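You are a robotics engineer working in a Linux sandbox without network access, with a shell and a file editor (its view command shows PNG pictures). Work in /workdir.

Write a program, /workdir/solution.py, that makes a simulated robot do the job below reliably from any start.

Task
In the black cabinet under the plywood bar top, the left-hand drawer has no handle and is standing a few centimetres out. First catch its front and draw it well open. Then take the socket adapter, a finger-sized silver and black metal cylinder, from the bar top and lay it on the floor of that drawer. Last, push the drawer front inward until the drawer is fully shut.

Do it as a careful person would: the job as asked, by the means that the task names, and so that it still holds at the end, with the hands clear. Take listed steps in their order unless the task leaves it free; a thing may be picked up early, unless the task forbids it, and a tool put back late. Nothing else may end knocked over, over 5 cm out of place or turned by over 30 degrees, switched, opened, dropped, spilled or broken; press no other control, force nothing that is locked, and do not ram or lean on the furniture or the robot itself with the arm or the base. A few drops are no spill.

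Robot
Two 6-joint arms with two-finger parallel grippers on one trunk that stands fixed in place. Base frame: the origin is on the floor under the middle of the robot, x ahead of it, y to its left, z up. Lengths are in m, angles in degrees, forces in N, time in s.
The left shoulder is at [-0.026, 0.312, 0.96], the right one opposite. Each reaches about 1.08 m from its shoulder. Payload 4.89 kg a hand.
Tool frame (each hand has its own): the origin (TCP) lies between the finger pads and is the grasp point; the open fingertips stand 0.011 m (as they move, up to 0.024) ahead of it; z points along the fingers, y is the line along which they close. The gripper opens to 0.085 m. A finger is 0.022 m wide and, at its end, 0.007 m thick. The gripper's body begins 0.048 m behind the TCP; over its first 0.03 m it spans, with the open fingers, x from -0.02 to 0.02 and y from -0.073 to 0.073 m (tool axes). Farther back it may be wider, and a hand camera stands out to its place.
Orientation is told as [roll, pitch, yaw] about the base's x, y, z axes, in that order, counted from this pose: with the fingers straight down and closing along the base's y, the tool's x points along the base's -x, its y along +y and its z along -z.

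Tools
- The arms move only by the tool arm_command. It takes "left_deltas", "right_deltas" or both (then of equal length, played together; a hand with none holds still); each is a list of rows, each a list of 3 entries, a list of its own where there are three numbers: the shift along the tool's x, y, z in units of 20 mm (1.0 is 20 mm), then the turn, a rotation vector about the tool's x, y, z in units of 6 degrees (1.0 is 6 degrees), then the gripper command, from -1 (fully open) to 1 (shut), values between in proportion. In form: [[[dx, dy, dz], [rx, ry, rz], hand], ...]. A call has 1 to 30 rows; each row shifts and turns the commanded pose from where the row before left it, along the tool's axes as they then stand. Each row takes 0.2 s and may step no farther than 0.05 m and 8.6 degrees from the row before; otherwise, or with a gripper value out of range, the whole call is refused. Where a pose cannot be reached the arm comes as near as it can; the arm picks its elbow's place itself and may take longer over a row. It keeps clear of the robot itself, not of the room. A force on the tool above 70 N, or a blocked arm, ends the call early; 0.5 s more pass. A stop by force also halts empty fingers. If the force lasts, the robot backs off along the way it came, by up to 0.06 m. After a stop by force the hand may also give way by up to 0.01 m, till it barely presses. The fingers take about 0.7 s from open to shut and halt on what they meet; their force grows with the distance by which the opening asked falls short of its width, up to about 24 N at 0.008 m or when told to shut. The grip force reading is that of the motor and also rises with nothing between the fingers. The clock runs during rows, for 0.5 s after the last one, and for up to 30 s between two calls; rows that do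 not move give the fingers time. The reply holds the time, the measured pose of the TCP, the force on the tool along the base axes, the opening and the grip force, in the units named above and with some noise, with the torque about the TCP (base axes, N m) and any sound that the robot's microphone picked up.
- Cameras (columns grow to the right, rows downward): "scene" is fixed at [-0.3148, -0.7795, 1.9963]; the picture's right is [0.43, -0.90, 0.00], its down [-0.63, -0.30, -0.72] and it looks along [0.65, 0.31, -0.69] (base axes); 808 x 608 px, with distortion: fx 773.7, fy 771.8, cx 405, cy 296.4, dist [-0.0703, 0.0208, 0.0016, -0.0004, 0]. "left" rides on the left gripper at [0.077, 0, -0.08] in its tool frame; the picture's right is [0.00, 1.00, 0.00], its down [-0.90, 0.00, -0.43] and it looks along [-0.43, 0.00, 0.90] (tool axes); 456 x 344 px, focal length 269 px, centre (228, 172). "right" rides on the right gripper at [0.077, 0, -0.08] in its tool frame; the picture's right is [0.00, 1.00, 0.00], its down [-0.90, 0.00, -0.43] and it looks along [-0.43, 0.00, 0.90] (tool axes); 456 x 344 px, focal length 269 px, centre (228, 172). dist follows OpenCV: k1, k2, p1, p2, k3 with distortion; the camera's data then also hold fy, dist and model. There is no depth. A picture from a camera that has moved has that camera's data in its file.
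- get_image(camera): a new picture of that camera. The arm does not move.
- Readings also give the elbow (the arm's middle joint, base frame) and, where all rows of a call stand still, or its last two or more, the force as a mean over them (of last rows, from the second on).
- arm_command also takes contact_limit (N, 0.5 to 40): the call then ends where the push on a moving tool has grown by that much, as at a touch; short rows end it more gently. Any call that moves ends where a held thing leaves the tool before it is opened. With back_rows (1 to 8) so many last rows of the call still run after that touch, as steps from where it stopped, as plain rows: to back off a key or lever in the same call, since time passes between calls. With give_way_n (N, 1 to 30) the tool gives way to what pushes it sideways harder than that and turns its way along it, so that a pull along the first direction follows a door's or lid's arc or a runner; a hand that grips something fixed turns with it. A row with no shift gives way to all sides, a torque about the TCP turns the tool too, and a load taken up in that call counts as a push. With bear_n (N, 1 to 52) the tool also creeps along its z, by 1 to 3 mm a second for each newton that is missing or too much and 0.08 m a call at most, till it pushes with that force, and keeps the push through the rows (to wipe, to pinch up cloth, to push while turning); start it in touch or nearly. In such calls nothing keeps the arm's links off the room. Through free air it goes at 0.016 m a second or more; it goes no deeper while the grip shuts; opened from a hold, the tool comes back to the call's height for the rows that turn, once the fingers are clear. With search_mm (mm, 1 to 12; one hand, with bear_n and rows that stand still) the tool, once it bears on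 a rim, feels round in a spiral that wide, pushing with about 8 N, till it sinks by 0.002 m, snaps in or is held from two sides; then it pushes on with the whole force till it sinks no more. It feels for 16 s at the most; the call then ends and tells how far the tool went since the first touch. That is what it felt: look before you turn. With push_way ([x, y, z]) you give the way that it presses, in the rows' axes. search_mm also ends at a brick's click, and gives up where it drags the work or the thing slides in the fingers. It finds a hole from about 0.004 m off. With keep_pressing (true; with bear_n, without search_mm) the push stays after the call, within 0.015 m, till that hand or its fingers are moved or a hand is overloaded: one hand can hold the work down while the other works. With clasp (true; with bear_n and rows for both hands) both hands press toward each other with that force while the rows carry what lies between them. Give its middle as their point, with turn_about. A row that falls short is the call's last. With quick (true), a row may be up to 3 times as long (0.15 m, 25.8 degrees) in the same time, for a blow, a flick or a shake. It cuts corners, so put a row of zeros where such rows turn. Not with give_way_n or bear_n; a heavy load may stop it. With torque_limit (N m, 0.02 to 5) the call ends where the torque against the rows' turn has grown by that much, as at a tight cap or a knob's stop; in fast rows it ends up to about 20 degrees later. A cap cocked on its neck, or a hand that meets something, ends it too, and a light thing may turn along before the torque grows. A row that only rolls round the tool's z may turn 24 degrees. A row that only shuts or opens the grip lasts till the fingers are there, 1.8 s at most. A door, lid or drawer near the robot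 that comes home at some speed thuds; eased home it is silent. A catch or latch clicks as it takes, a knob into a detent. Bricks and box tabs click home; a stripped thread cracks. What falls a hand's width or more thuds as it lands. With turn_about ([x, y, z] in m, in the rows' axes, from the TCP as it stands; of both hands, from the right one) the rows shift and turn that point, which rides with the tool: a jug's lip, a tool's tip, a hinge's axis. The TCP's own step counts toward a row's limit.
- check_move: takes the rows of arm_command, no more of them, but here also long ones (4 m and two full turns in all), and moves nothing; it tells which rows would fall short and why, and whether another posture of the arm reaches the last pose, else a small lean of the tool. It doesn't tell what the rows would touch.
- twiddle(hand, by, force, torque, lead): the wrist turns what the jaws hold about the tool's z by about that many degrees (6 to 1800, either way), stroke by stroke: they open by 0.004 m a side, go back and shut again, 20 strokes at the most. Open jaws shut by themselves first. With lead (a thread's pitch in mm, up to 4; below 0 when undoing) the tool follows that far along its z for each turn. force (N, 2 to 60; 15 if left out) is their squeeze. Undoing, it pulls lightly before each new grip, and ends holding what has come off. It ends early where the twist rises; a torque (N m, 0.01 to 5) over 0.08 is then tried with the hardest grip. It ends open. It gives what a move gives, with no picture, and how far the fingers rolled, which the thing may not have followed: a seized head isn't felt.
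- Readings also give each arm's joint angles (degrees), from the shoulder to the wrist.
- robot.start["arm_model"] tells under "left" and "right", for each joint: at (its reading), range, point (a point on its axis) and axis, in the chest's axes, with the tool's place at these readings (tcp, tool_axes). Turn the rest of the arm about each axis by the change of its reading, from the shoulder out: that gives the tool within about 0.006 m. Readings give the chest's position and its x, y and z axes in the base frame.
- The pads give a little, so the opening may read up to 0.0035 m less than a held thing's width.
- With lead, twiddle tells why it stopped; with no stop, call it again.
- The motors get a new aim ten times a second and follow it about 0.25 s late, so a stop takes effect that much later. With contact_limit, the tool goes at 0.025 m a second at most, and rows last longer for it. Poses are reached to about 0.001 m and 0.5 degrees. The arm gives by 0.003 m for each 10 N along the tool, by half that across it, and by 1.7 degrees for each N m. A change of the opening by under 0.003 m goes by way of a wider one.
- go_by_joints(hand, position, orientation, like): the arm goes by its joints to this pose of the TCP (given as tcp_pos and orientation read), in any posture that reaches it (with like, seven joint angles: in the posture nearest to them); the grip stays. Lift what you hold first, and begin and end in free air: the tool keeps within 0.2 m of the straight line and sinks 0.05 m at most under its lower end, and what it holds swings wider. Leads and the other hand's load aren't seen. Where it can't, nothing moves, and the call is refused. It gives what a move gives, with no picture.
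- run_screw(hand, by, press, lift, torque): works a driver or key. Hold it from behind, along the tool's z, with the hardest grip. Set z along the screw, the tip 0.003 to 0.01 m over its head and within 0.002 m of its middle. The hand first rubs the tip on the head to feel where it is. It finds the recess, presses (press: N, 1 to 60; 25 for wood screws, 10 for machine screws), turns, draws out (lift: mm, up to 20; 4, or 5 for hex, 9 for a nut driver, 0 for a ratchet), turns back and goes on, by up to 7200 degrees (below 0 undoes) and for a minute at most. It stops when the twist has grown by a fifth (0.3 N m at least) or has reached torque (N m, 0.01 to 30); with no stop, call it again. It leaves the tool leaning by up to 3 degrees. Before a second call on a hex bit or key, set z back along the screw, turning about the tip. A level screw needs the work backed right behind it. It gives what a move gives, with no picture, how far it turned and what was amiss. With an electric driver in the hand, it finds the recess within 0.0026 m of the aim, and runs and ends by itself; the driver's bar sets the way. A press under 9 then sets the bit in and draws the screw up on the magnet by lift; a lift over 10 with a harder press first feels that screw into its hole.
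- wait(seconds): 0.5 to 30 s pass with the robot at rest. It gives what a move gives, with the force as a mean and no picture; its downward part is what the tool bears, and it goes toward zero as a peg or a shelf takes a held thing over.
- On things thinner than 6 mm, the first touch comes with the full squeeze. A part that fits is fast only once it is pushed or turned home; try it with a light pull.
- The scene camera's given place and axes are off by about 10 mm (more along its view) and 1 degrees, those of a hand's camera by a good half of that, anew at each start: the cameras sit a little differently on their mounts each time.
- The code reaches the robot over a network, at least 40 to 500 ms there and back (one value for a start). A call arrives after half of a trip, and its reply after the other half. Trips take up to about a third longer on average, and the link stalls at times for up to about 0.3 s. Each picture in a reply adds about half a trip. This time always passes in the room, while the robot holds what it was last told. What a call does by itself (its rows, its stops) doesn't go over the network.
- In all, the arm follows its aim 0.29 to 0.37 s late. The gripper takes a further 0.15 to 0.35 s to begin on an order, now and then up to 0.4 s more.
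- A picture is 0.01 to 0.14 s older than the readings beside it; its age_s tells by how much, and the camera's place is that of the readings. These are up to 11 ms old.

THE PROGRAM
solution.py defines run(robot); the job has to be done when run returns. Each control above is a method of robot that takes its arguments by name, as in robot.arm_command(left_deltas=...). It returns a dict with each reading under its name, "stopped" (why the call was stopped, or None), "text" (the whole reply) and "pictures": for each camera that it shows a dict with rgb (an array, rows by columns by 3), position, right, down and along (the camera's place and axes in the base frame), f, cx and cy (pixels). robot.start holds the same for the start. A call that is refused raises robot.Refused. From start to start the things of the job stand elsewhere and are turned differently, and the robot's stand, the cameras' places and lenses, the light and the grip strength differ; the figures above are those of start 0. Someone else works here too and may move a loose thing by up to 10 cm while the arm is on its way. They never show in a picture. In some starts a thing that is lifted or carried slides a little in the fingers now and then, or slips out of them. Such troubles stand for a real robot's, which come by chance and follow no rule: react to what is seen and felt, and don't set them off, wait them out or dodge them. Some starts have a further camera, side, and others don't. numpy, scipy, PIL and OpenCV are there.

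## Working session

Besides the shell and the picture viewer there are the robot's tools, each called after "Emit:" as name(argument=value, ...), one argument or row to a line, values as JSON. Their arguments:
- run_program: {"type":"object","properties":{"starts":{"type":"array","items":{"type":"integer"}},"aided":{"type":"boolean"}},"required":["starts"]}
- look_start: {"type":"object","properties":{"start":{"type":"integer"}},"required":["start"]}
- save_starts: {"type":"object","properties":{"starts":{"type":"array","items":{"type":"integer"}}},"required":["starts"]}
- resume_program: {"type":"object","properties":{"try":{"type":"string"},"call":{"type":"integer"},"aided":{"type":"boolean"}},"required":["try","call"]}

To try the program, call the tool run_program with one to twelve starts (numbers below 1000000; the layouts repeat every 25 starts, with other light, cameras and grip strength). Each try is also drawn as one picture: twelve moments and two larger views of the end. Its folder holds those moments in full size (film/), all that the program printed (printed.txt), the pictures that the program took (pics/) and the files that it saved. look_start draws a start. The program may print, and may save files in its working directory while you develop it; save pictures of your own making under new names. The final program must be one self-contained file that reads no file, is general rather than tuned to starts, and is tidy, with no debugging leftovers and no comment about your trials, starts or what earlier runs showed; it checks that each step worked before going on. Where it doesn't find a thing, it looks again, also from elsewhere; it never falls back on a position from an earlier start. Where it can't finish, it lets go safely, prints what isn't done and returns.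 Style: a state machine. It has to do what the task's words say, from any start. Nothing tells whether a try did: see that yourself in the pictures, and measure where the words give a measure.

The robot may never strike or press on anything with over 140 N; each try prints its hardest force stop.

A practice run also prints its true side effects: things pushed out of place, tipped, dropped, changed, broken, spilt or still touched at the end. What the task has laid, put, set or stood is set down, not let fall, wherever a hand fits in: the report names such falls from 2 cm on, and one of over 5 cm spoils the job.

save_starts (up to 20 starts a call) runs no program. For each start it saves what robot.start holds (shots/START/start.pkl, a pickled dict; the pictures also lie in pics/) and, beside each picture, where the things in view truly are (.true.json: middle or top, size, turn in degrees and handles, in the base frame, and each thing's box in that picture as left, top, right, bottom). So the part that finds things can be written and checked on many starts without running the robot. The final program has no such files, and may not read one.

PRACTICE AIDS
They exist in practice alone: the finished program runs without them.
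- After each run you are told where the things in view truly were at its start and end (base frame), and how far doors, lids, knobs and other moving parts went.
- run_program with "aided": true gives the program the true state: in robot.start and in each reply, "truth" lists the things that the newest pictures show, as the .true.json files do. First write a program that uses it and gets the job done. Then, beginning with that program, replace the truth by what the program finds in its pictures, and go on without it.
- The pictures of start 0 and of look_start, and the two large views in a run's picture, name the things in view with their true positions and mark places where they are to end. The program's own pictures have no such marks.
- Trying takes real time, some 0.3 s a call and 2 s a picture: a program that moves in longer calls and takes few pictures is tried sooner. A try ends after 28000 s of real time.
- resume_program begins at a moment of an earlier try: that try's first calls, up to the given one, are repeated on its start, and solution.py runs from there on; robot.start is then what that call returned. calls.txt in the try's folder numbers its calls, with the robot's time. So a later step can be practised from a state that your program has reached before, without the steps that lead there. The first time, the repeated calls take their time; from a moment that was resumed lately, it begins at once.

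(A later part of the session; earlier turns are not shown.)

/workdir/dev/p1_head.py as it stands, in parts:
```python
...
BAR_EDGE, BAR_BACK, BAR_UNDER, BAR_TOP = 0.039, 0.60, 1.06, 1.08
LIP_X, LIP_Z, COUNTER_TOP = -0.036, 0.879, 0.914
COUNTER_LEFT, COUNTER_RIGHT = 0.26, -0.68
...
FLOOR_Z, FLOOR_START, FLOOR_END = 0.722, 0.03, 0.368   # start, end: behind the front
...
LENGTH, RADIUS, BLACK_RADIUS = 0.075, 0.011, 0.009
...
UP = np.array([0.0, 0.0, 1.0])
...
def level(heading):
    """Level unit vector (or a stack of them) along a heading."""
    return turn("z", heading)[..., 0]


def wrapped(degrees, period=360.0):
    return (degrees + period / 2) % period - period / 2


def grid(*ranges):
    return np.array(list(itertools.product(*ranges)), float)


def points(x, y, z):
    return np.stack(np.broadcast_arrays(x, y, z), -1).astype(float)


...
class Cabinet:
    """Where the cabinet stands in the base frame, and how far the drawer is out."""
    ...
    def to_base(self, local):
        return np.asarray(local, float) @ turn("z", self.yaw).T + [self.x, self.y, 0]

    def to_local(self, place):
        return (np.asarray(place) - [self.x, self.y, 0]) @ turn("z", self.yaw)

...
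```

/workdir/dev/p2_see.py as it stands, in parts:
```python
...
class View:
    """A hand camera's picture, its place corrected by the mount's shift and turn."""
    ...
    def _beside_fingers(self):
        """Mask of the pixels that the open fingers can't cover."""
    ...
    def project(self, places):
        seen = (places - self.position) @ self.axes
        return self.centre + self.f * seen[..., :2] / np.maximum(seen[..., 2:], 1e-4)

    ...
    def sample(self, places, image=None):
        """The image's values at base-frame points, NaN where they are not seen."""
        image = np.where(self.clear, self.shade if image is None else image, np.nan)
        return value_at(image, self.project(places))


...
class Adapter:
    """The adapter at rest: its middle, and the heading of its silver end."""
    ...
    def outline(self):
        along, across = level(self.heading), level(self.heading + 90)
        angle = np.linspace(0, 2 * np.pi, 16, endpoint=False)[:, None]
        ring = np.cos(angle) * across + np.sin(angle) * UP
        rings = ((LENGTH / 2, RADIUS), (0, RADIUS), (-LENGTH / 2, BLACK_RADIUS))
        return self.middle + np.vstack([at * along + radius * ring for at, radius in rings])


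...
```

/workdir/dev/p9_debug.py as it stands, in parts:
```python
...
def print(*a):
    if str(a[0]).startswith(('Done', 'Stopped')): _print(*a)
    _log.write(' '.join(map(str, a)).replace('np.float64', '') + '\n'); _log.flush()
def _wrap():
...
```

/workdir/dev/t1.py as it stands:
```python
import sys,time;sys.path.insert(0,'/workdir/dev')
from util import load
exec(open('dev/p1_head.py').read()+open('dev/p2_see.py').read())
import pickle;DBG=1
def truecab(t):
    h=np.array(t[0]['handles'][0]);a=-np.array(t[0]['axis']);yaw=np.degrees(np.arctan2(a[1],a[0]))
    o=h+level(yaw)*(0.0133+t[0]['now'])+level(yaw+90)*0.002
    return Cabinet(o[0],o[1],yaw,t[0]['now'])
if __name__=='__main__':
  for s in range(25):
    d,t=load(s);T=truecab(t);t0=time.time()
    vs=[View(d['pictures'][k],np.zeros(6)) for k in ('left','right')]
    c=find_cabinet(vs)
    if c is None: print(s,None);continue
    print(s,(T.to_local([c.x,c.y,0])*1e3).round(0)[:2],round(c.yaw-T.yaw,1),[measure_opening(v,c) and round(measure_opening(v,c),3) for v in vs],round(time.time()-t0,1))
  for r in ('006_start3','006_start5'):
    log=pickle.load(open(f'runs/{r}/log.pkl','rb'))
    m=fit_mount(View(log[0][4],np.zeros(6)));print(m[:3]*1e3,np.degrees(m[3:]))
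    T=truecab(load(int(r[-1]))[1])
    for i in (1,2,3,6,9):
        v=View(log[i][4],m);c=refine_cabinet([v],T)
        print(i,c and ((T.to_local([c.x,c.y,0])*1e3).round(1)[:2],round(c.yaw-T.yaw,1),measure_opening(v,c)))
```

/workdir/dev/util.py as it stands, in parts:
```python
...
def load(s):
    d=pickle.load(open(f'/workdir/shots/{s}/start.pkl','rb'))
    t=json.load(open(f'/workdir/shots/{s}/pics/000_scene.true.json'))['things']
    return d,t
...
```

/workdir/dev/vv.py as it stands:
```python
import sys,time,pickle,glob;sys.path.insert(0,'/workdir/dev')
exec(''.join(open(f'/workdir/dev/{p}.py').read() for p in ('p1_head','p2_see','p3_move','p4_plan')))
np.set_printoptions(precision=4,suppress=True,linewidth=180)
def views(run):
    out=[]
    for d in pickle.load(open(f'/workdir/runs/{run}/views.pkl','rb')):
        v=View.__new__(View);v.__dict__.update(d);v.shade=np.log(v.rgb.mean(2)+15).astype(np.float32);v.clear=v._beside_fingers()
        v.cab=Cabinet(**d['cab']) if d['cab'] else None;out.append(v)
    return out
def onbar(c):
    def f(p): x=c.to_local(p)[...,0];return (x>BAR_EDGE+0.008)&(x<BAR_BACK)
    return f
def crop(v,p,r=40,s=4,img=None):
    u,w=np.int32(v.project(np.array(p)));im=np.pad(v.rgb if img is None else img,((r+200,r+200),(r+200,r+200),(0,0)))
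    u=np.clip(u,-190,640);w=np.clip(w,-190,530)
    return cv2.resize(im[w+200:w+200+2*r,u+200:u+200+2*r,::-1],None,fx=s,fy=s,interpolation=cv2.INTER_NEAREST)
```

View /workdir/pics/m.png

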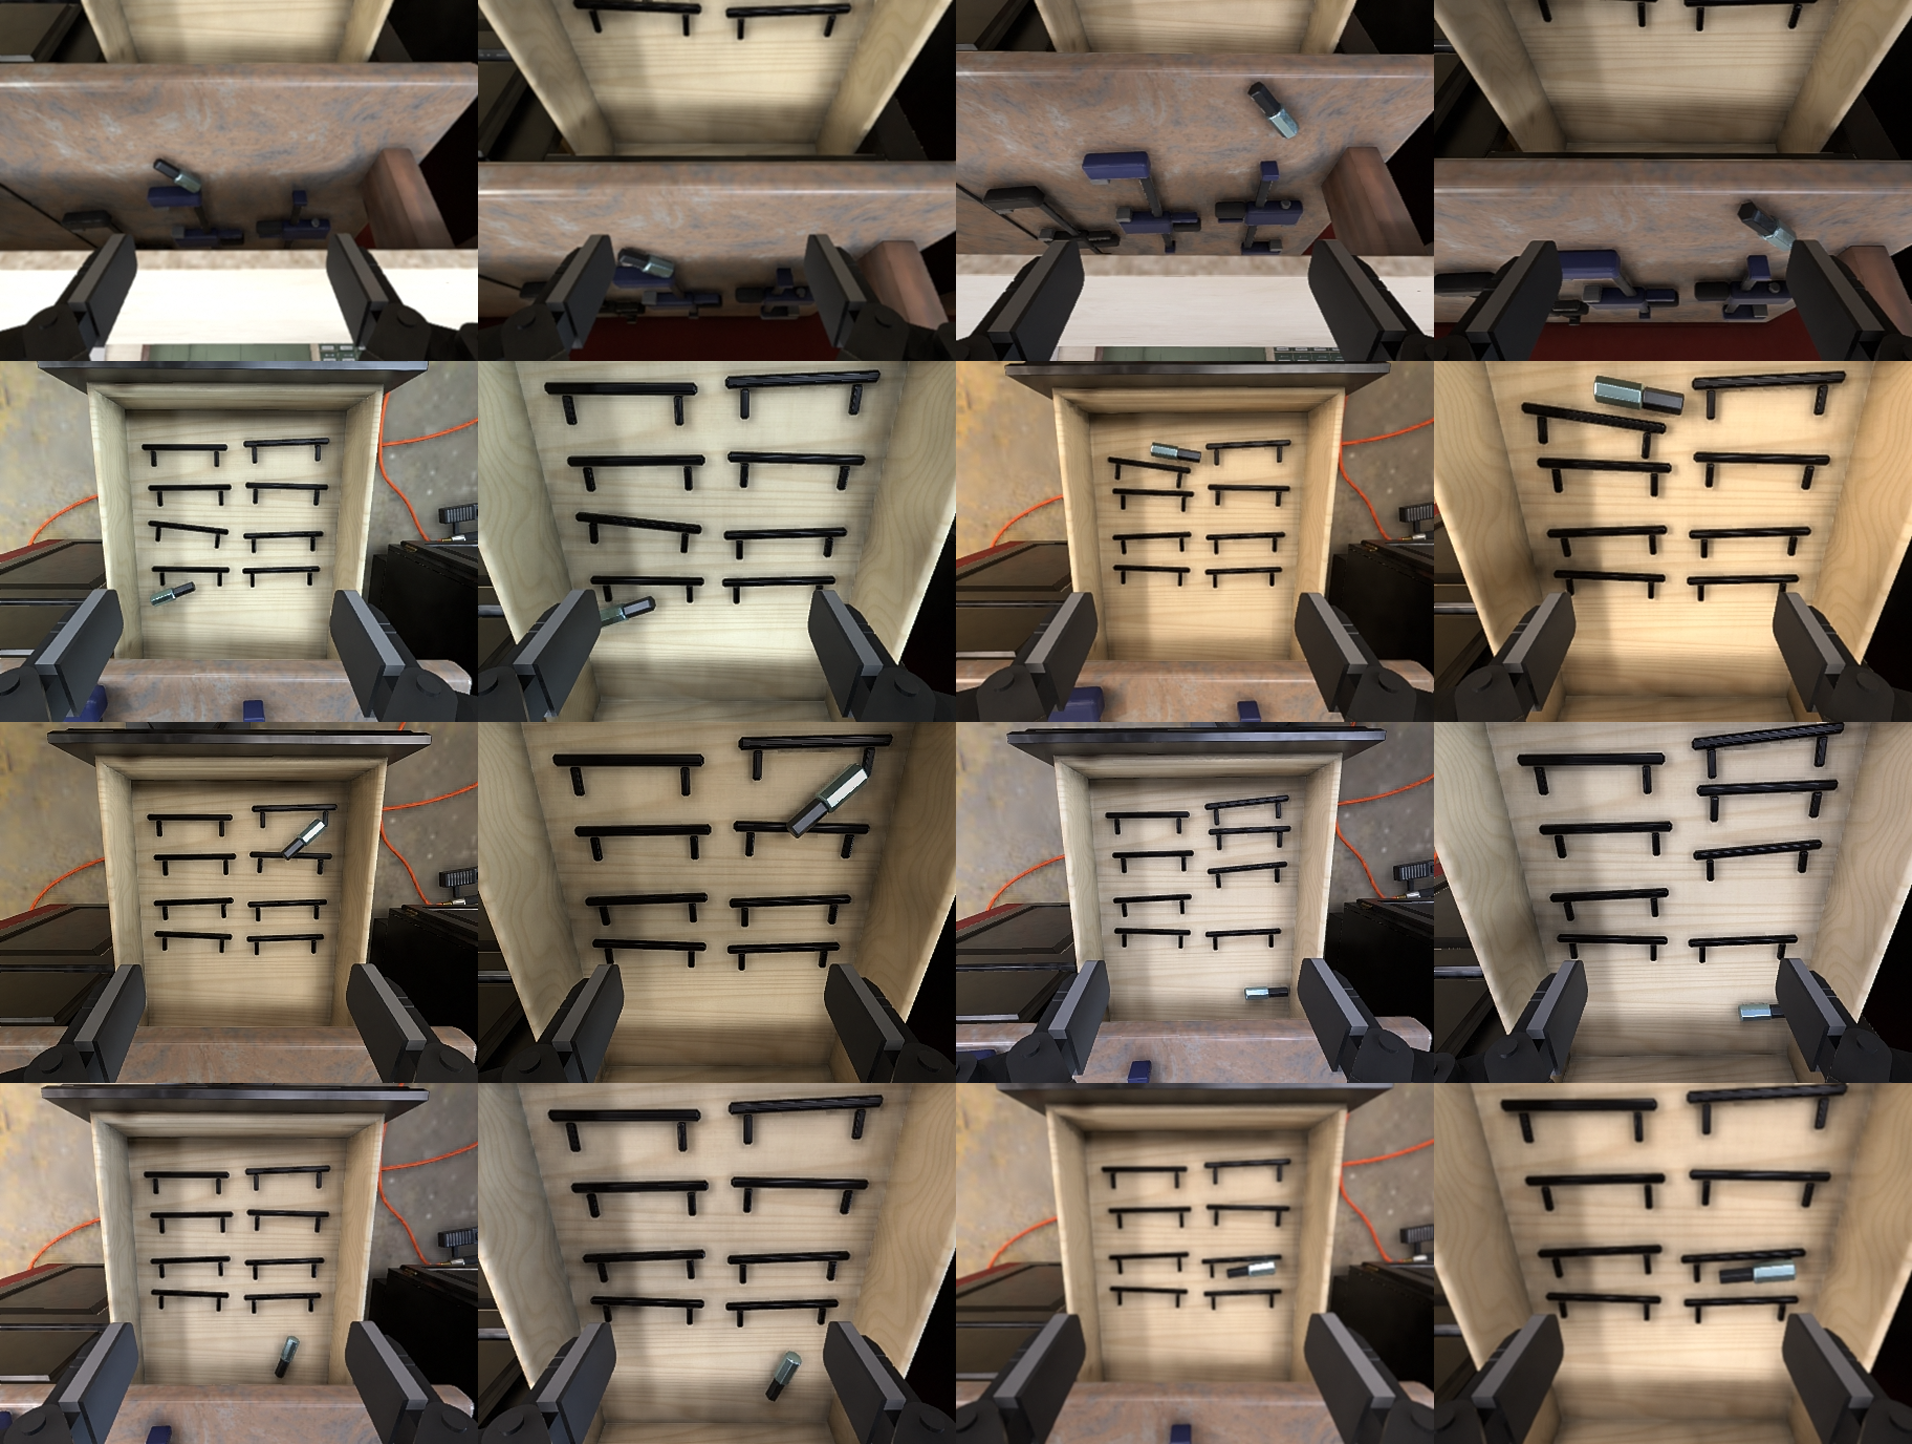

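```bash
cd /workdir && cat > dev/ds.py <<'EOF'
# dataset of views: (run, index, ground, reference adapter or None)
exec(open('dev/vv.py').read())
import re,os
from util import load
from t1 import truecab
D=[]
ends={26:(0.877,-0.001,0.924,-141),28:(0.712,0.03,0.732,111),30:(0.382,-0.099,0.732,81),36:(0.465,0.279,0.737,-49),40:(0.735,-0.097,0.732,93),41:(0.784,0.17,0.732,-19),45:None,46:(0.584,0.22,0.736,-79),47:(0.717,0.165,0.924,-138),38:(0.821,0.148,1.09,177),39:(0.801,-0.094,1.09,-88)}
for path in sorted(glob.glob('runs/0*/views.pkl')):
    run=path.split('/')[1]
    if run<'009' or run>'013': continue
    s=int(run.split('start')[1]);V=views(run);txt=open(f'runs/{run}/log.txt').read().split('\n');state=None
    a=[x for x in load(s%25)[1] if 'adapter' in x['name']][0];P=np.array(a['centre'])
    nn=0
    for i,l in enumerate(txt):
        if l.startswith('=='): state=l[3:]
        m=re.match(r'\s+view (\d+)',l)
        if not m: continue
        k=int(m.group(1));nxt=txt[i+1]
        if state=='map_floor': D+=[(run,k,FLOOR_Z,None,'neg'),(run,k,COUNTER_TOP,None,'neg')]
        if state=='measure_cabinet' and k in (0,1): D.append((run,k,COUNTER_TOP,None,'neg'))
        if 'find_adapter' in nxt and not (run=='009_start4' and k>24):
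            g=FLOOR_Z if state=='check_drawer' else BAR_TOP
            if 'None' in nxt:
                if run=='011_start24' and k>23 and k<37: D.append((run,k,g,None,'neg'))
                continue
            v=[float(x) for x in re.findall(r'-?\d+\.\d*',nxt)[:4]]
            ref=Adapter(np.array(v[:3]),v[3]);kind=state
            if np.linalg.norm(ref.middle-P)<0.014 and abs(wrapped(ref.heading-a['yaw'],180))<8 and not any('== carry' in t for t in txt[:i]): ref=Adapter(P,a['yaw']+180);kind+='*'
            if run=='012_start27' and k>14: continue
            D.append((run,k,g,ref,kind))
    if run.startswith('012') and s in ends:
        e=ends[s]
        for k in range(len(V)-9,len(V)):
            for g in (COUNTER_TOP,FLOOR_Z):
                if e and abs(e[2]-g-0.011)<0.01: D.append((run,k,g,Adapter(np.array(e[:3]),e[3]+180),'fallen'))
                else: D.append((run,k,g,None,'neg'))
for k in (23,26,28,29,31,33): D.append(('011_start24',k,COUNTER_TOP,Adapter(np.array([0.746,0.072,0.924]),340),'fallen'))
out=[];cache={}
for run,k,g,ref,kind in D:
    if run not in cache: cache={run:pickle.load(open(f'/workdir/runs/{run}/views.pkl','rb'))}
    d=cache[run][k];last=[x['cab'] for x in cache[run][:max(k+1,5)] if x['cab']][-1]
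    out.append(dict(run=run,k=k,ground=g,ref=ref and (ref.middle,ref.heading),kind=kind,view=d,cab=last))
pickle.dump(out,open('dev/ds.pkl','wb'));print(Counter((d['kind'],d['ground']) for d in out))
EOF
python3 dev/ds.py; cat > dev/dl.py <<'EOF'
exec(open('dev/vv.py').read())
DS=pickle.load(open('dev/ds.pkl','rb'))
def item(d):
    v=View.__new__(View);v.__dict__.update(d['view']);v.shade=np.log(v.rgb.mean(2)+15).astype(np.float32);v.clear=v._beside_fingers()
    return v,Cabinet(**d['cab']),d['ref'] and Adapter(*d['ref'])
EOF
python3 - <<'EOF'
exec(open('dev/dl.py').read())
rng=np.random.default_rng(0)
tiles=[]
sel=[d for d in DS if d['kind']=='fallen'][::3]+[DS[i] for i in rng.permutation(len(DS)) if DS[i]['ref'] and DS[i]['kind']!='fallen'][:36]
for d in sel:
    v,c,ref=item(d);u=v.project(ref.middle)
    if not(30<u[0]<426 and 20<u[1]<324) or not v.clear[int(u[1]),int(u[0])]: continue
    L=np.log(v.rgb+10.0);L=ndimage.gaussian_filter(L,(0.6,0.6,0));bg=np.log(cv2.medianBlur(v.rgb,121)+10.0);ch=L-bg
    gr=np.clip(128+(ch[...,1]-ch[...,0])*320,0,255).astype(np.uint8);br=np.clip(128+(ch[...,2]-ch[...,0])*320,0,255).astype(np.uint8)
    r=int(np.clip(0.06*v.f/np.linalg.norm(ref.middle-v.position),30,70))
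    tiles.append(np.vstack([cv2.resize(crop(v,ref.middle,r,1,im),(120,120)) for im in (v.rgb,np.dstack([gr]*3),np.dstack([br]*3))]))
tiles=tiles[:48]
while len(tiles)%16: tiles.append(tiles[0]*0)
cv2.imwrite('pics/m.png',np.vstack([np.hstack(tiles[i:i+16]) for i in range(0,len(tiles),16)]))
EOF
```

```text
Traceback (most recent call last):
  File "/workdir/dev/ds.py", line 27, in <module>
    ref=Adapter(np.array(v[:3]),v[3]);kind=state
                                ~^^^
IndexError: list index out of range
Traceback (most recent call last):
  File "<stdin>", line 1, in <module>
  File "<string>", line 2, in <module>
FileNotFoundError: [Errno 2] No such file or directory: 'dev/ds.pkl'
```

View /workdir/pics/m.png

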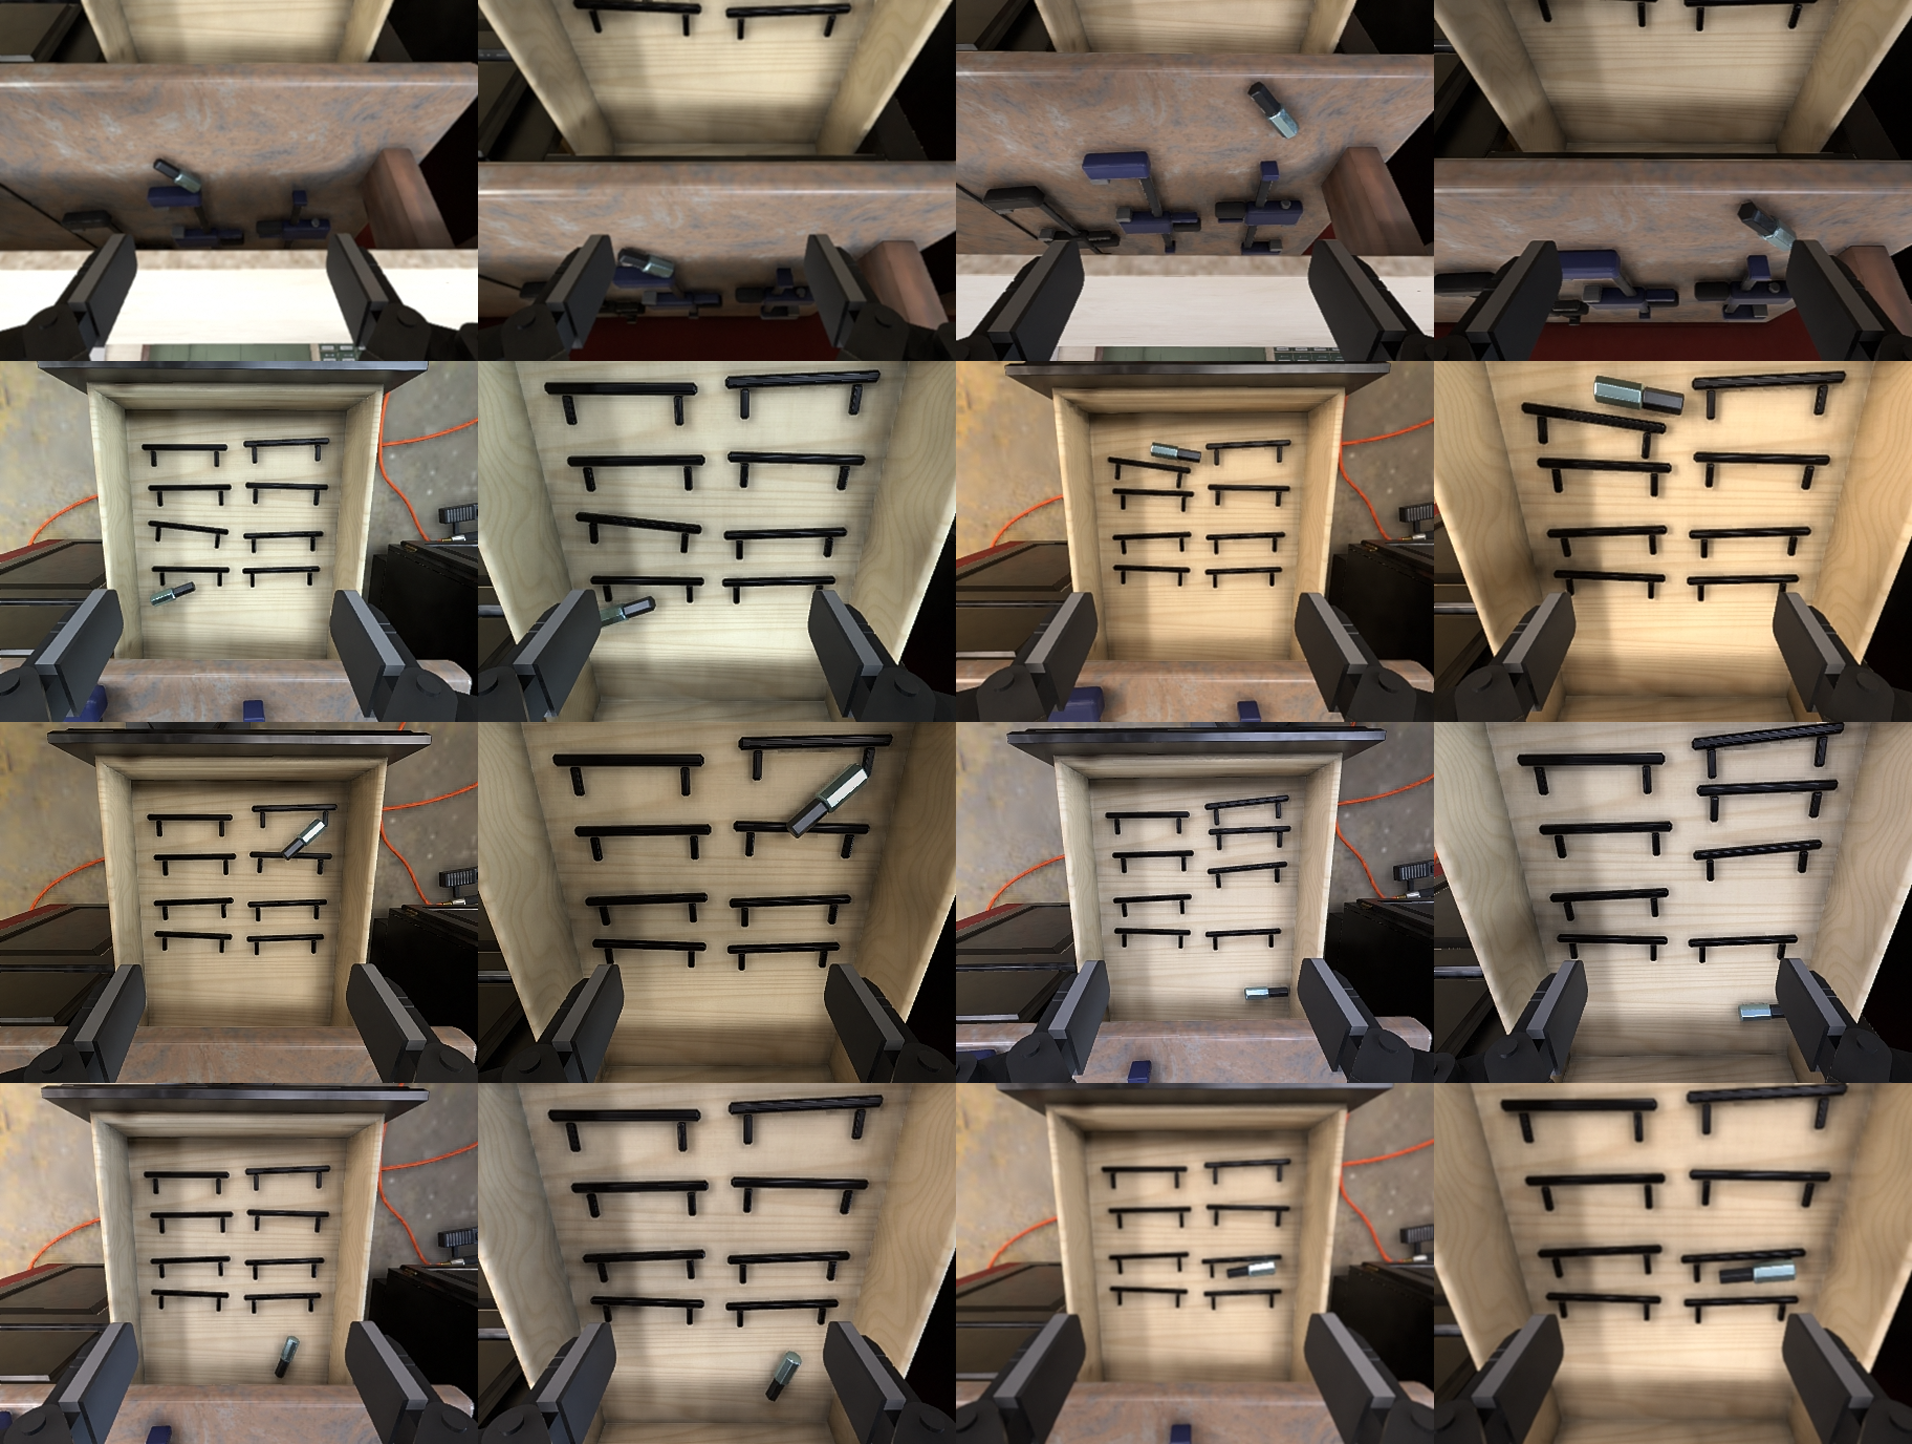

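```bash
cd /workdir && sed -i "s/if 'find_adapter' in nxt and not/if '    find_adapter' in nxt and not/" dev/ds.py && python3 dev/ds.py && python3 - <<'EOF'
exec(open('dev/dl.py').read())
rng=np.random.default_rng(0)
tiles=[]
sel=[d for d in DS if d['kind']=='fallen'][::3]+[DS[i] for i in rng.permutation(len(DS)) if DS[i]['ref'] and DS[i]['kind']!='fallen'][:36]
for d in sel:
    v,c,ref=item(d);u=v.project(ref.middle)
    if not(30<u[0]<426 and 20<u[1]<324) or not v.clear[int(u[1]),int(u[0])]: continue
    L=np.log(v.rgb+10.0);L=ndimage.gaussian_filter(L,(0.6,0.6,0));bg=np.log(cv2.medianBlur(v.rgb,121)+10.0);ch=L-bg
    gr=np.clip(128+(ch[...,1]-ch[...,0])*320,0,255).astype(np.uint8);br=np.clip(128+(ch[...,2]-ch[...,0])*320,0,255).astype(np.uint8)
    r=int(np.clip(0.06*v.f/np.linalg.norm(ref.middle-v.position),30,70))
    tiles.append(np.vstack([cv2.resize(crop(v,ref.middle,r,1,im),(110,110)) for im in (v.rgb,np.dstack([gr]*3),np.dstack([br]*3))]))
tiles=tiles[:42]
while len(tiles)%14: tiles.append(tiles[0]*0)
cv2.imwrite('pics/m2.png',np.vstack([np.hstack(tiles[i:i+14]) for i in range(0,len(tiles),14)]))
EOF
```

```text
Counter({('neg', 0.914): 188, ('neg', 0.722): 83, ('fallen', 0.722): 54, ('find_adapter*', 1.08): 44, ('hover*', 1.08): 41, ('grip*', 1.08): 33, ('fallen', 0.914): 24, ('grip', 1.08): 21, ('check_drawer', 0.722): 20, ('hover', 1.08): 19, ('find_adapter', 1.08): 17, ('neg', 1.08): 10})
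```

View /workdir/pics/m2.png

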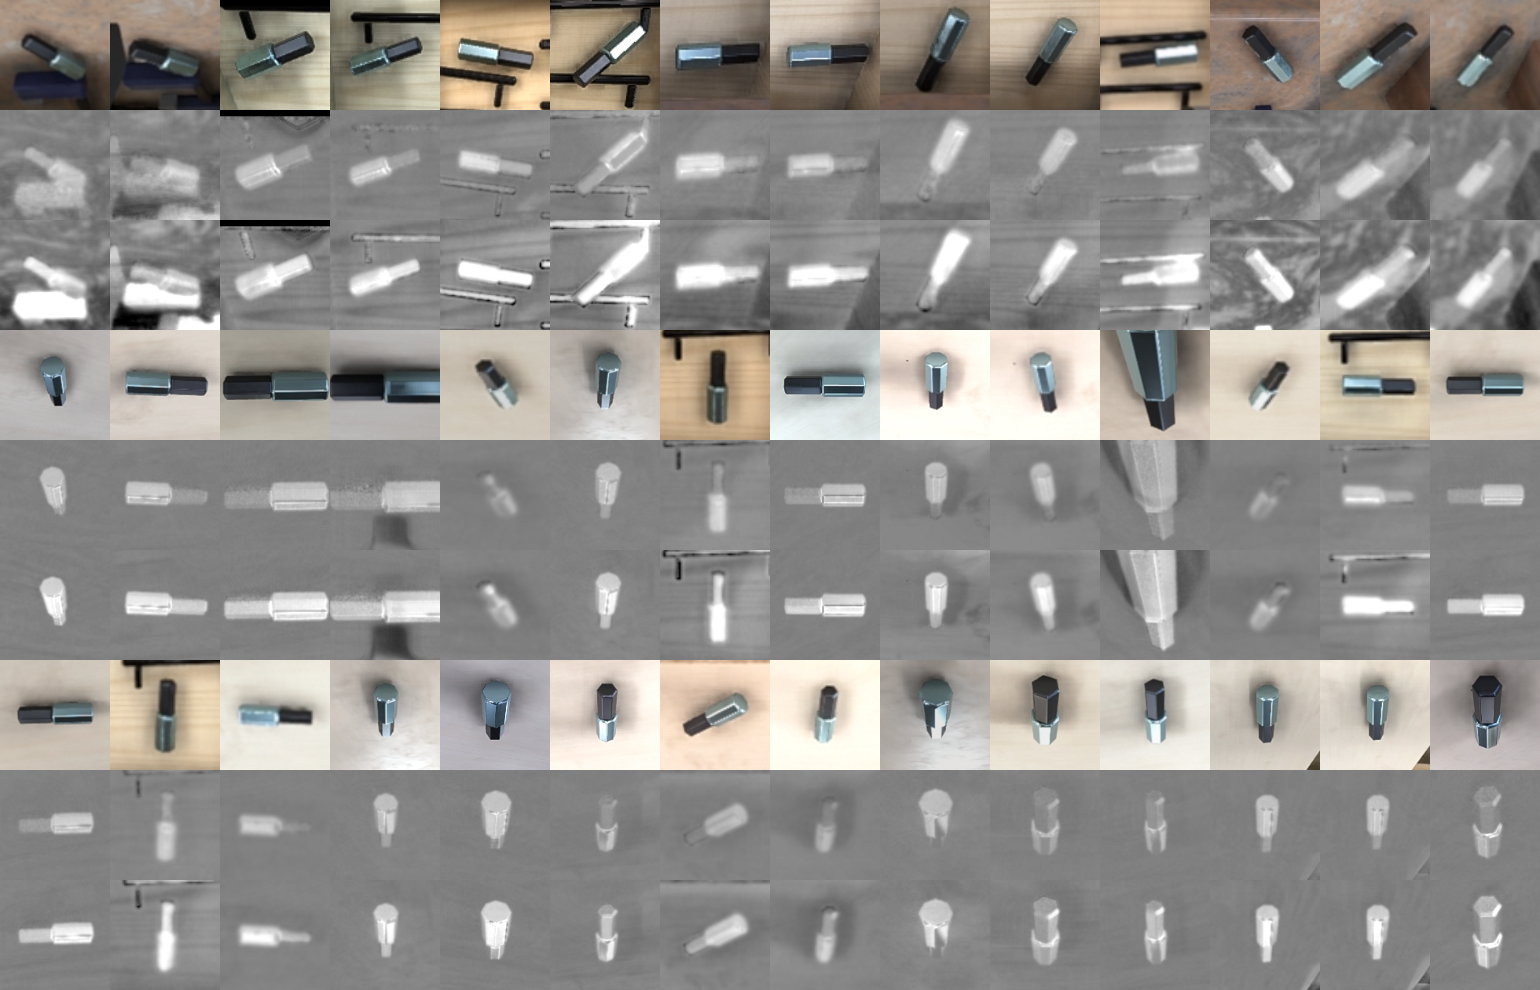

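```bash
cd /workdir && cat > dev/det.py <<'EOF'
def unit(vectors):
    return vectors / np.linalg.norm(vectors, axis=-1, keepdims=True)


def half_outline(camera, middles, toward_end, radius):
    """Points round one half of each adapter as a camera sees it, and the way outward at them."""
    end = middles + LENGTH / 2 * toward_end
    ray = unit(end - camera)
    side = unit(np.cross(toward_end, ray))
    beyond = np.cross(ray, side)
    squash = np.abs((toward_end * ray).sum(-1, keepdims=True))
    angle = np.radians([0] * 5 + [40, 65, 90, 115, 140] + [180] * 5)[:, None]
    back = LENGTH / 2 * np.array([.85, .65, .45, .25, .08, 0, 0, 0, 0, 0, .08, .25, .45, .65, .85])[:, None]
    places = end - back * toward_end + radius * (np.cos(angle) * side + squash * np.sin(angle) * beyond)
    return places, unit((squash + 0.05) * np.cos(angle) * side + np.sin(angle) * beyond)


def likeness(view, tint, shade, poses, ground, gap, parts=False):
    middles, along = points(poses[:, :1], poses[:, 1:2], ground + RADIUS), level(poses[:, 2:])
    scores, tints = [], []
    for way, radius, image in ((along, RADIUS, tint / W[0] - shade / W[1]), (-along, BLACK_RADIUS, tint / W[2] - shade / W[3])):
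        places, outward = half_outline(view.position, middles, way, radius)
        inside, outside = (view.sample(places + sign * gap * outward, image) for sign in (-1, 1))
        scores.append(np.nan_to_num(np.tanh(inside - outside)).mean(1))
        tints.append(np.nan_to_num(view.sample(places - 0.5 * radius * outward, tint)).mean(1))
    pol = np.tanh((tints[0] - tints[1]) / 0.08)
    if parts: return scores[0], scores[1], pol
    return scores[0] + scores[1] + W[4] * pol

W = [0.12, 3.0, 0.25, 0.7, 0.3]

def find_adapter2(view, cabinet, ground, xs, ys):
    red, green, _ = np.moveaxis(ndimage.gaussian_filter(np.log(view.rgb + 10.0), (0.7, 0.7, 0)), 2, 0)
    tint = green - red
    cells = cabinet.to_base(points(np.arange(*xs, 0.004)[:, None], np.arange(*ys, 0.004), ground + RADIUS))
    tints = view.sample(cells, tint)
    seen = np.isfinite(tints)
    if not seen.any(): return None, 0, None
    tints = np.where(seen, tints, np.median(tints[seen]))
    spot = ndimage.gaussian_filter(tints, 2) - ndimage.gaussian_filter(tints, 8)
    peaks = seen & (spot == ndimage.maximum_filter(spot, 7)) & (spot > 0.02)
    seeds = cells[peaks][np.argsort(-spot[peaks])[:10]]
    best, most = None, -9
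    for seed in seeds:
        poses = grid(np.linspace(-0.012, 0.012, 7), np.linspace(-0.012, 0.012, 7), np.arange(0, 360, 12))
        poses[:, :2] += (seed - LENGTH / 4 * level(poses[:, 2]))[:, :2]
        pixel = np.linalg.norm(seed - view.position) / view.f
        for gap, step in ((0.005, 0.0015), (0.002 + pixel, 0.0005), (0.001 + pixel, 0)):
            score = likeness(view, tint, green, poses, ground, gap)
            pose = poses[score.argmax()]
            poses = pose + step * grid(range(-4, 5), range(-4, 5), range(-6000, 6001, 1500))
        if score.max() > most:
            best, most, parts = pose, score.max(), likeness(view, tint, green, pose[None], ground, gap, True)
    if best is None: return None, 0, None
    return Adapter(np.r_[best[:2], ground + RADIUS], best[2]), most, np.ravel(parts)
EOF
cat > dev/t11.py <<'EOF'
exec(open('dev/dl.py').read());exec(open('dev/det.py').read())
from multiprocessing import Pool
def one(i):
    d=DS[i];v,c,ref=item(d);g=d['ground']
    xs,ys={BAR_TOP:((BAR_EDGE,0.5),(-0.6,0.6)),COUNTER_TOP:((LIP_X,0.25),(COUNTER_RIGHT,COUNTER_LEFT)),FLOOR_Z:((-0.35,0.08),(-0.16,0.16))}[g]
    t=time.process_time();a,s,p=find_adapter2(v,c,g,xs,ys);t=time.process_time()-t
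    vis=None;e=None
    if ref:
        vis=np.isfinite(v.sample(ref.outline())).mean()
        if a: e=np.r_[1e3*(a.middle-ref.middle)@level(ref.heading),1e3*(a.middle-ref.middle)@level(ref.heading+90),wrapped(a.heading-ref.heading)]
    return i,s,p,vis,e,t,a and (a.middle,a.heading)
with Pool(2) as P: R=P.map(one,range(len(DS)))
pickle.dump(R,open('dev/r11.pkl','wb'))
print('time',np.mean([r[5] for r in R]))
for g in (BAR_TOP,COUNTER_TOP,FLOOR_Z):
    neg=sorted([r for r in R if DS[r[0]]['ground']==g and not DS[r[0]]['ref']],key=lambda r:-r[1])[:4]
    print('NEG',g,[(r[0],round(r[1],2),None if r[2] is None else r[2].round(2).tolist()) for r in neg])
for kind in sorted({d['kind'] for d in DS}-{'neg'}):
    rr=[r for r in R if DS[r[0]]['kind']==kind and r[3]>0.95]
    ok=[r for r in rr if r[4] is not None and np.hypot(*r[4][:2])<9 and abs(r[4][2])<10]
    E=np.array([r[4] for r in ok]);print(kind,len(ok),'/',len(rr),'mean',E.mean(0).round(1),'sd',E.std(0).round(1),'low',[(r[0],float(round(r[1],2))) for r in sorted(ok,key=lambda r:r[1])[:4]])
    for r in rr:
        if not any(r is o for o in ok): print('    bad',r[0],DS[r[0]]['run'],DS[r[0]]['k'],round(r[1],2),r[2],r[4])
EOF
nproc; time python3 dev/t11.py 2>&1 | sed 's/np.float64//g'
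```

```text
2
multiprocessing.pool.RemoteTraceback: 
"""
Traceback (most recent call last):
  File "/workdir/dev/t11.py", line 6, in one
    t=time.process_time();a,s,p=find_adapter2(v,c,g,xs,ys);t=time.process_time()-t
                                ~~~~~~~~~~~~~^^^^^^^^^^^^^
  File "<string>", line 49, in find_adapter2
  File "<string>", line 19, in likeness
  File "<string>", line 64, in level
  File "<string>", line 51, in turn
  File "scipy/spatial/transform/_rotation.pyx", line 1280, in scipy.spatial.transform._rotation.Rotation.from_rotvec
ValueError: Expected `rot_vec` to have shape (3,) or (N, 3), got (1470, 1, 3)
"""

The above exception was the direct cause of the following exception:

Traceback (most recent call last):
  File "/workdir/dev/t11.py", line 12, in <module>
    with Pool(2) as P: R=P.map(one,range(len(DS)))
                         ~~~~~^^^^^^^^^^^^^^^^^^^^
ValueError: Expected `rot_vec` to have shape (3,) or (N, 3), got (1470, 1, 3)
real	0m4.398s
user	0m2.654s
sys	0m1.109s
```

```bash
cd /workdir && sed -i 's/level(poses\[:, 2:\])/level(poses[:, 2])[:, None]/' dev/det.py && time python3 dev/t11.py 2>&1 | sed 's/np.float64//g'
```

```text
time 0.5786495053375449
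NEG 1.08 [(217, 0, None), (218, 0, None), (219, 0, None), (220, 0, None)]
NEG 0.914 [(296, (1.73), [0.82, 0.67, 0.81]), (231, (1.71), [0.79, 0.67, 0.82]), (302, (1.68), [0.78, 0.68, 0.74]), (176, (1.6), [0.59, 0.72, 0.94])]
NEG 0.722 [(147, (1.02), [0.26, 0.47, 0.97]), (2, (1.02), [0.45, 0.45, 0.38]), (246, (1.0), [0.08, 0.66, 0.85]), (322, (1.0), [0.23, 0.52, 0.82])]
check_drawer 20 / 20 mean [-0.3 -0.1  0. ] sd [0.6 0.4 0.6] low [(65, 1.8), (88, 1.81), (128, 1.87), (144, 1.87)]
fallen 36 / 39 mean [ 0.7 -1.3  0. ] sd [1.6 1.5 2. ] low [(266, 1.44), (264, 1.49), (514, 1.52), (534, 1.59)]
    bad 363 012_start36 15 1.53 [0.829  0.4048 0.9821] [  35.5885    0.8247 -174.5   ]
    bad 365 012_start36 16 1.37 [0.5543 0.5359 0.9203] [  32.3907    0.9406 -170.75  ]
    bad 367 012_start36 17 1.46 [0.8658 0.2979 0.9876] [  39.4456    1.4191 -172.25  ]
find_adapter 17 / 17 mean [ 0.2 -0.5 -0.3] sd [1.7 0.9 1.2] low [(125, 1.58), (402, 1.7), (171, 1.7), (62, 1.76)]
find_adapter* 42 / 43 mean [-0.5  0.4 -0.3] sd [2.5 1.5 1.2] low [(18, 1.66), (149, 1.66), (122, 1.67), (23, 1.7)]
    bad 57 009_start14 6 1.84 [0.7809 0.7831 0.9256] [-5.045   9.9091  0.75  ]
grip 18 / 18 mean [-0.6 -0.  -0.2] sd [0.9 0.5 0.6] low [(199, 1.56), (87, 1.57), (210, 1.61), (213, 1.62)]
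grip* 31 / 32 mean [-0.3  0.  -0. ] sd [1.9 1.2 1.1] low [(294, 1.48), (288, 1.49), (291, 1.51), (124, 1.59)]
    bad 250 011_start4 7 1.31 [0.5433 0.5125 0.8532] [-19.9396   2.6922  -3.75  ]
hover 19 / 19 mean [-0.4 -0.2 -0.3] sd [1.3 0.5 0.8] low [(198, 1.62), (86, 1.64), (126, 1.68), (209, 1.69)]
hover* 41 / 41 mean [ 0.   0.3 -0.2] sd [1.2 1.1 0.8] low [(289, 1.59), (290, 1.59), (287, 1.6), (84, 1.6)]
real	2m58.354s
user	5m21.589s
sys	0m6.407s
```

```bash
cd /workdir && cat > dev/t12.py <<'EOF'
exec(open('dev/dl.py').read());exec(open('dev/det.py').read()) if 'half_outline' not in globals() else 0
R=pickle.load(open('dev/r11.pkl','rb'));T=[]
for i in map(int,sys.argv[1:]):
    v,c,ref=item(DS[i]);m,h=R[i][6];r=int(np.clip(0.08*v.f/np.linalg.norm(m-v.position),30,110))
    im=crop(v,m,r,1);s=300/(2*r);im=cv2.resize(im,(300,300),interpolation=cv2.INTER_CUBIC);u0=np.int32(v.project(m))-r
    for w,rad,col in ((1,RADIUS,(0,255,0)),(-1,BLACK_RADIUS,(0,0,255))):
        P,_=half_outline(v.position,m[None,None],w*level(h)[None,None],rad)
        for q in v.project(P[0]): cv2.circle(im,tuple(np.int32((q-u0+0.5)*s)),2,col,-1)
    cv2.putText(im,'%d %.2f %s'%(i,R[i][1],c.to_local(m)[:2].round(2)),(3,15),0,0.5,(0,255,255),1);T.append(im)
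while len(T)%5: T.append(T[0]*0)
cv2.imwrite('pics/m2.png',np.vstack([np.hstack(T[i:i+5]) for i in range(0,len(T),5)]))
EOF
python3 dev/t12.py 296 231 302 176 363 365 57 250 266 294
```

```text
(no output)
```

View /workdir/pics/m2.png

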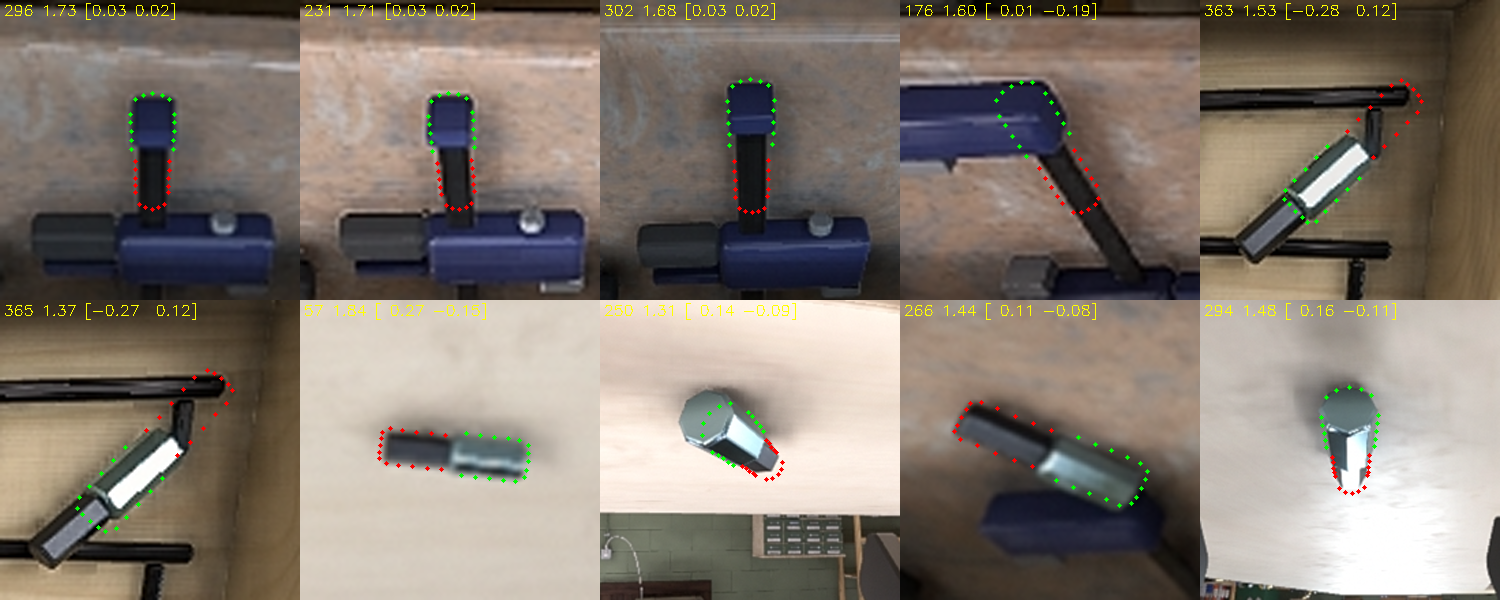

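```bash
cd /workdir && python3 - <<'EOF'
p='dev/det.py';s=open(p).read()
i=s.index('def find_adapter2')
s=s[:i]+'''def find_adapter2(view, cabinet, ground, xs, ys):
    red, green, blue = np.moveaxis(ndimage.gaussian_filter(np.log(view.rgb + 10.0), (0.7, 0.7, 0)), 2, 0)
    tint = green - red - np.maximum(blue - green - 0.2, 0)
    cells = cabinet.to_base(points(np.arange(*xs, 0.004)[:, None], np.arange(*ys, 0.004), ground + RADIUS))
    tints = view.sample(cells, tint)
    seen = np.isfinite(tints)
    if not seen.any(): return None, 0, None
    tints = np.where(seen, tints, np.median(tints[seen]))
    spot = ndimage.gaussian_filter(tints, 2) - ndimage.gaussian_filter(tints, 8)
    peaks = seen & (spot == ndimage.maximum_filter(spot, 7)) & (spot > 0.02)
    seeds = cells[peaks][np.argsort(-spot[peaks])[:6]]
    best, most = None, -9
    tries = grid(np.arange(-0.042, 0.01, 0.004), np.arange(-0.009, 0.01, 0.003), np.arange(0, 180, 10))
    for seed, flip in itertools.product(seeds, (0, 180)):
        headings = tries[:, 2:] + flip
        poses = (seed + tries[:, :1] * level(headings[:, 0]) + tries[:, 1:2] * level(headings[:, 0] + 90)) * [1, 1, 0] + headings * UP
        pixel = np.linalg.norm(seed - view.position) / view.f
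        for gap, step in ((0.004, 0.0015), (0.002 + pixel, 0.0005), (0.001 + pixel, 0)):
            score = likeness(view, tint, green, poses, ground, gap)
            pose = poses[score.argmax()]
            poses = pose + step * grid(range(-4, 5), range(-4, 5), range(-6000, 6001, 1500))
        if score.max() > most:
            best, most, parts = pose, score.max(), likeness(view, tint, green, pose[None], ground, gap, True)
    if best is None: return None, 0, None
    return Adapter(np.r_[best[:2], ground + RADIUS], best[2]), most, np.ravel(parts)
'''
open(p,'w').write(s)
EOF
time python3 dev/t11.py 2>&1 | sed 's/np.float64//g'
```

```text
time 0.8133522444458482
NEG 1.08 [(217, 0, None), (218, 0, None), (219, 0, None), (220, 0, None)]
NEG 0.914 [(383, (1.54), [0.75, 0.58, 0.7]), (0, (1.47), [0.54, 0.76, 0.61]), (110, (1.44), [0.68, 0.48, 0.92]), (175, (1.44), [0.76, 0.41, 0.9])]
NEG 0.722 [(232, (1.08), [0.39, 0.41, 0.9]), (2, (1.06), [0.32, 0.68, 0.16]), (147, (1.02), [0.23, 0.52, 0.9]), (322, (1.0), [0.23, 0.53, 0.82])]
check_drawer 20 / 20 mean [-0.4 -0.   0.1] sd [0.6 0.4 0.6] low [(65, 1.8), (88, 1.81), (128, 1.86), (144, 1.87)]
fallen 39 / 39 mean [ 0.8 -1.5 -0.2] sd [1.9 1.5 2. ] low [(514, 1.52), (363, 1.55), (361, 1.61), (534, 1.62)]
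find_adapter 17 / 17 mean [ 0.2 -0.5 -0.3] sd [1.7 0.9 1.2] low [(125, 1.58), (402, 1.7), (171, 1.7), (62, 1.76)]
find_adapter* 42 / 43 mean [-0.4  0.4 -0.3] sd [2.4 1.5 1.2] low [(18, 1.66), (149, 1.66), (122, 1.67), (23, 1.7)]
    bad 57 009_start14 6 1.84 [0.776  0.7894 0.9233] [-4.9449 10.1173  0.25  ]
grip 18 / 18 mean [-0.4 -0.  -0.2] sd [1.3 0.6 0.7] low [(87, 1.57), (199, 1.57), (213, 1.61), (210, 1.62)]
grip* 32 / 32 mean [-0.5  0.1 -0. ] sd [2.1 1.2 1.3] low [(288, 1.48), (294, 1.48), (291, 1.51), (124, 1.58)]
hover 19 / 19 mean [-0.4 -0.3 -0.3] sd [1.3 0.4 0.7] low [(198, 1.63), (86, 1.64), (126, 1.68), (209, 1.69)]
hover* 41 / 41 mean [ 0.   0.4 -0.1] sd [1.3 1.1 0.7] low [(289, 1.59), (290, 1.59), (287, 1.6), (84, 1.6)]
real	4m8.584s
user	7m26.006s
sys	0m11.434s
```

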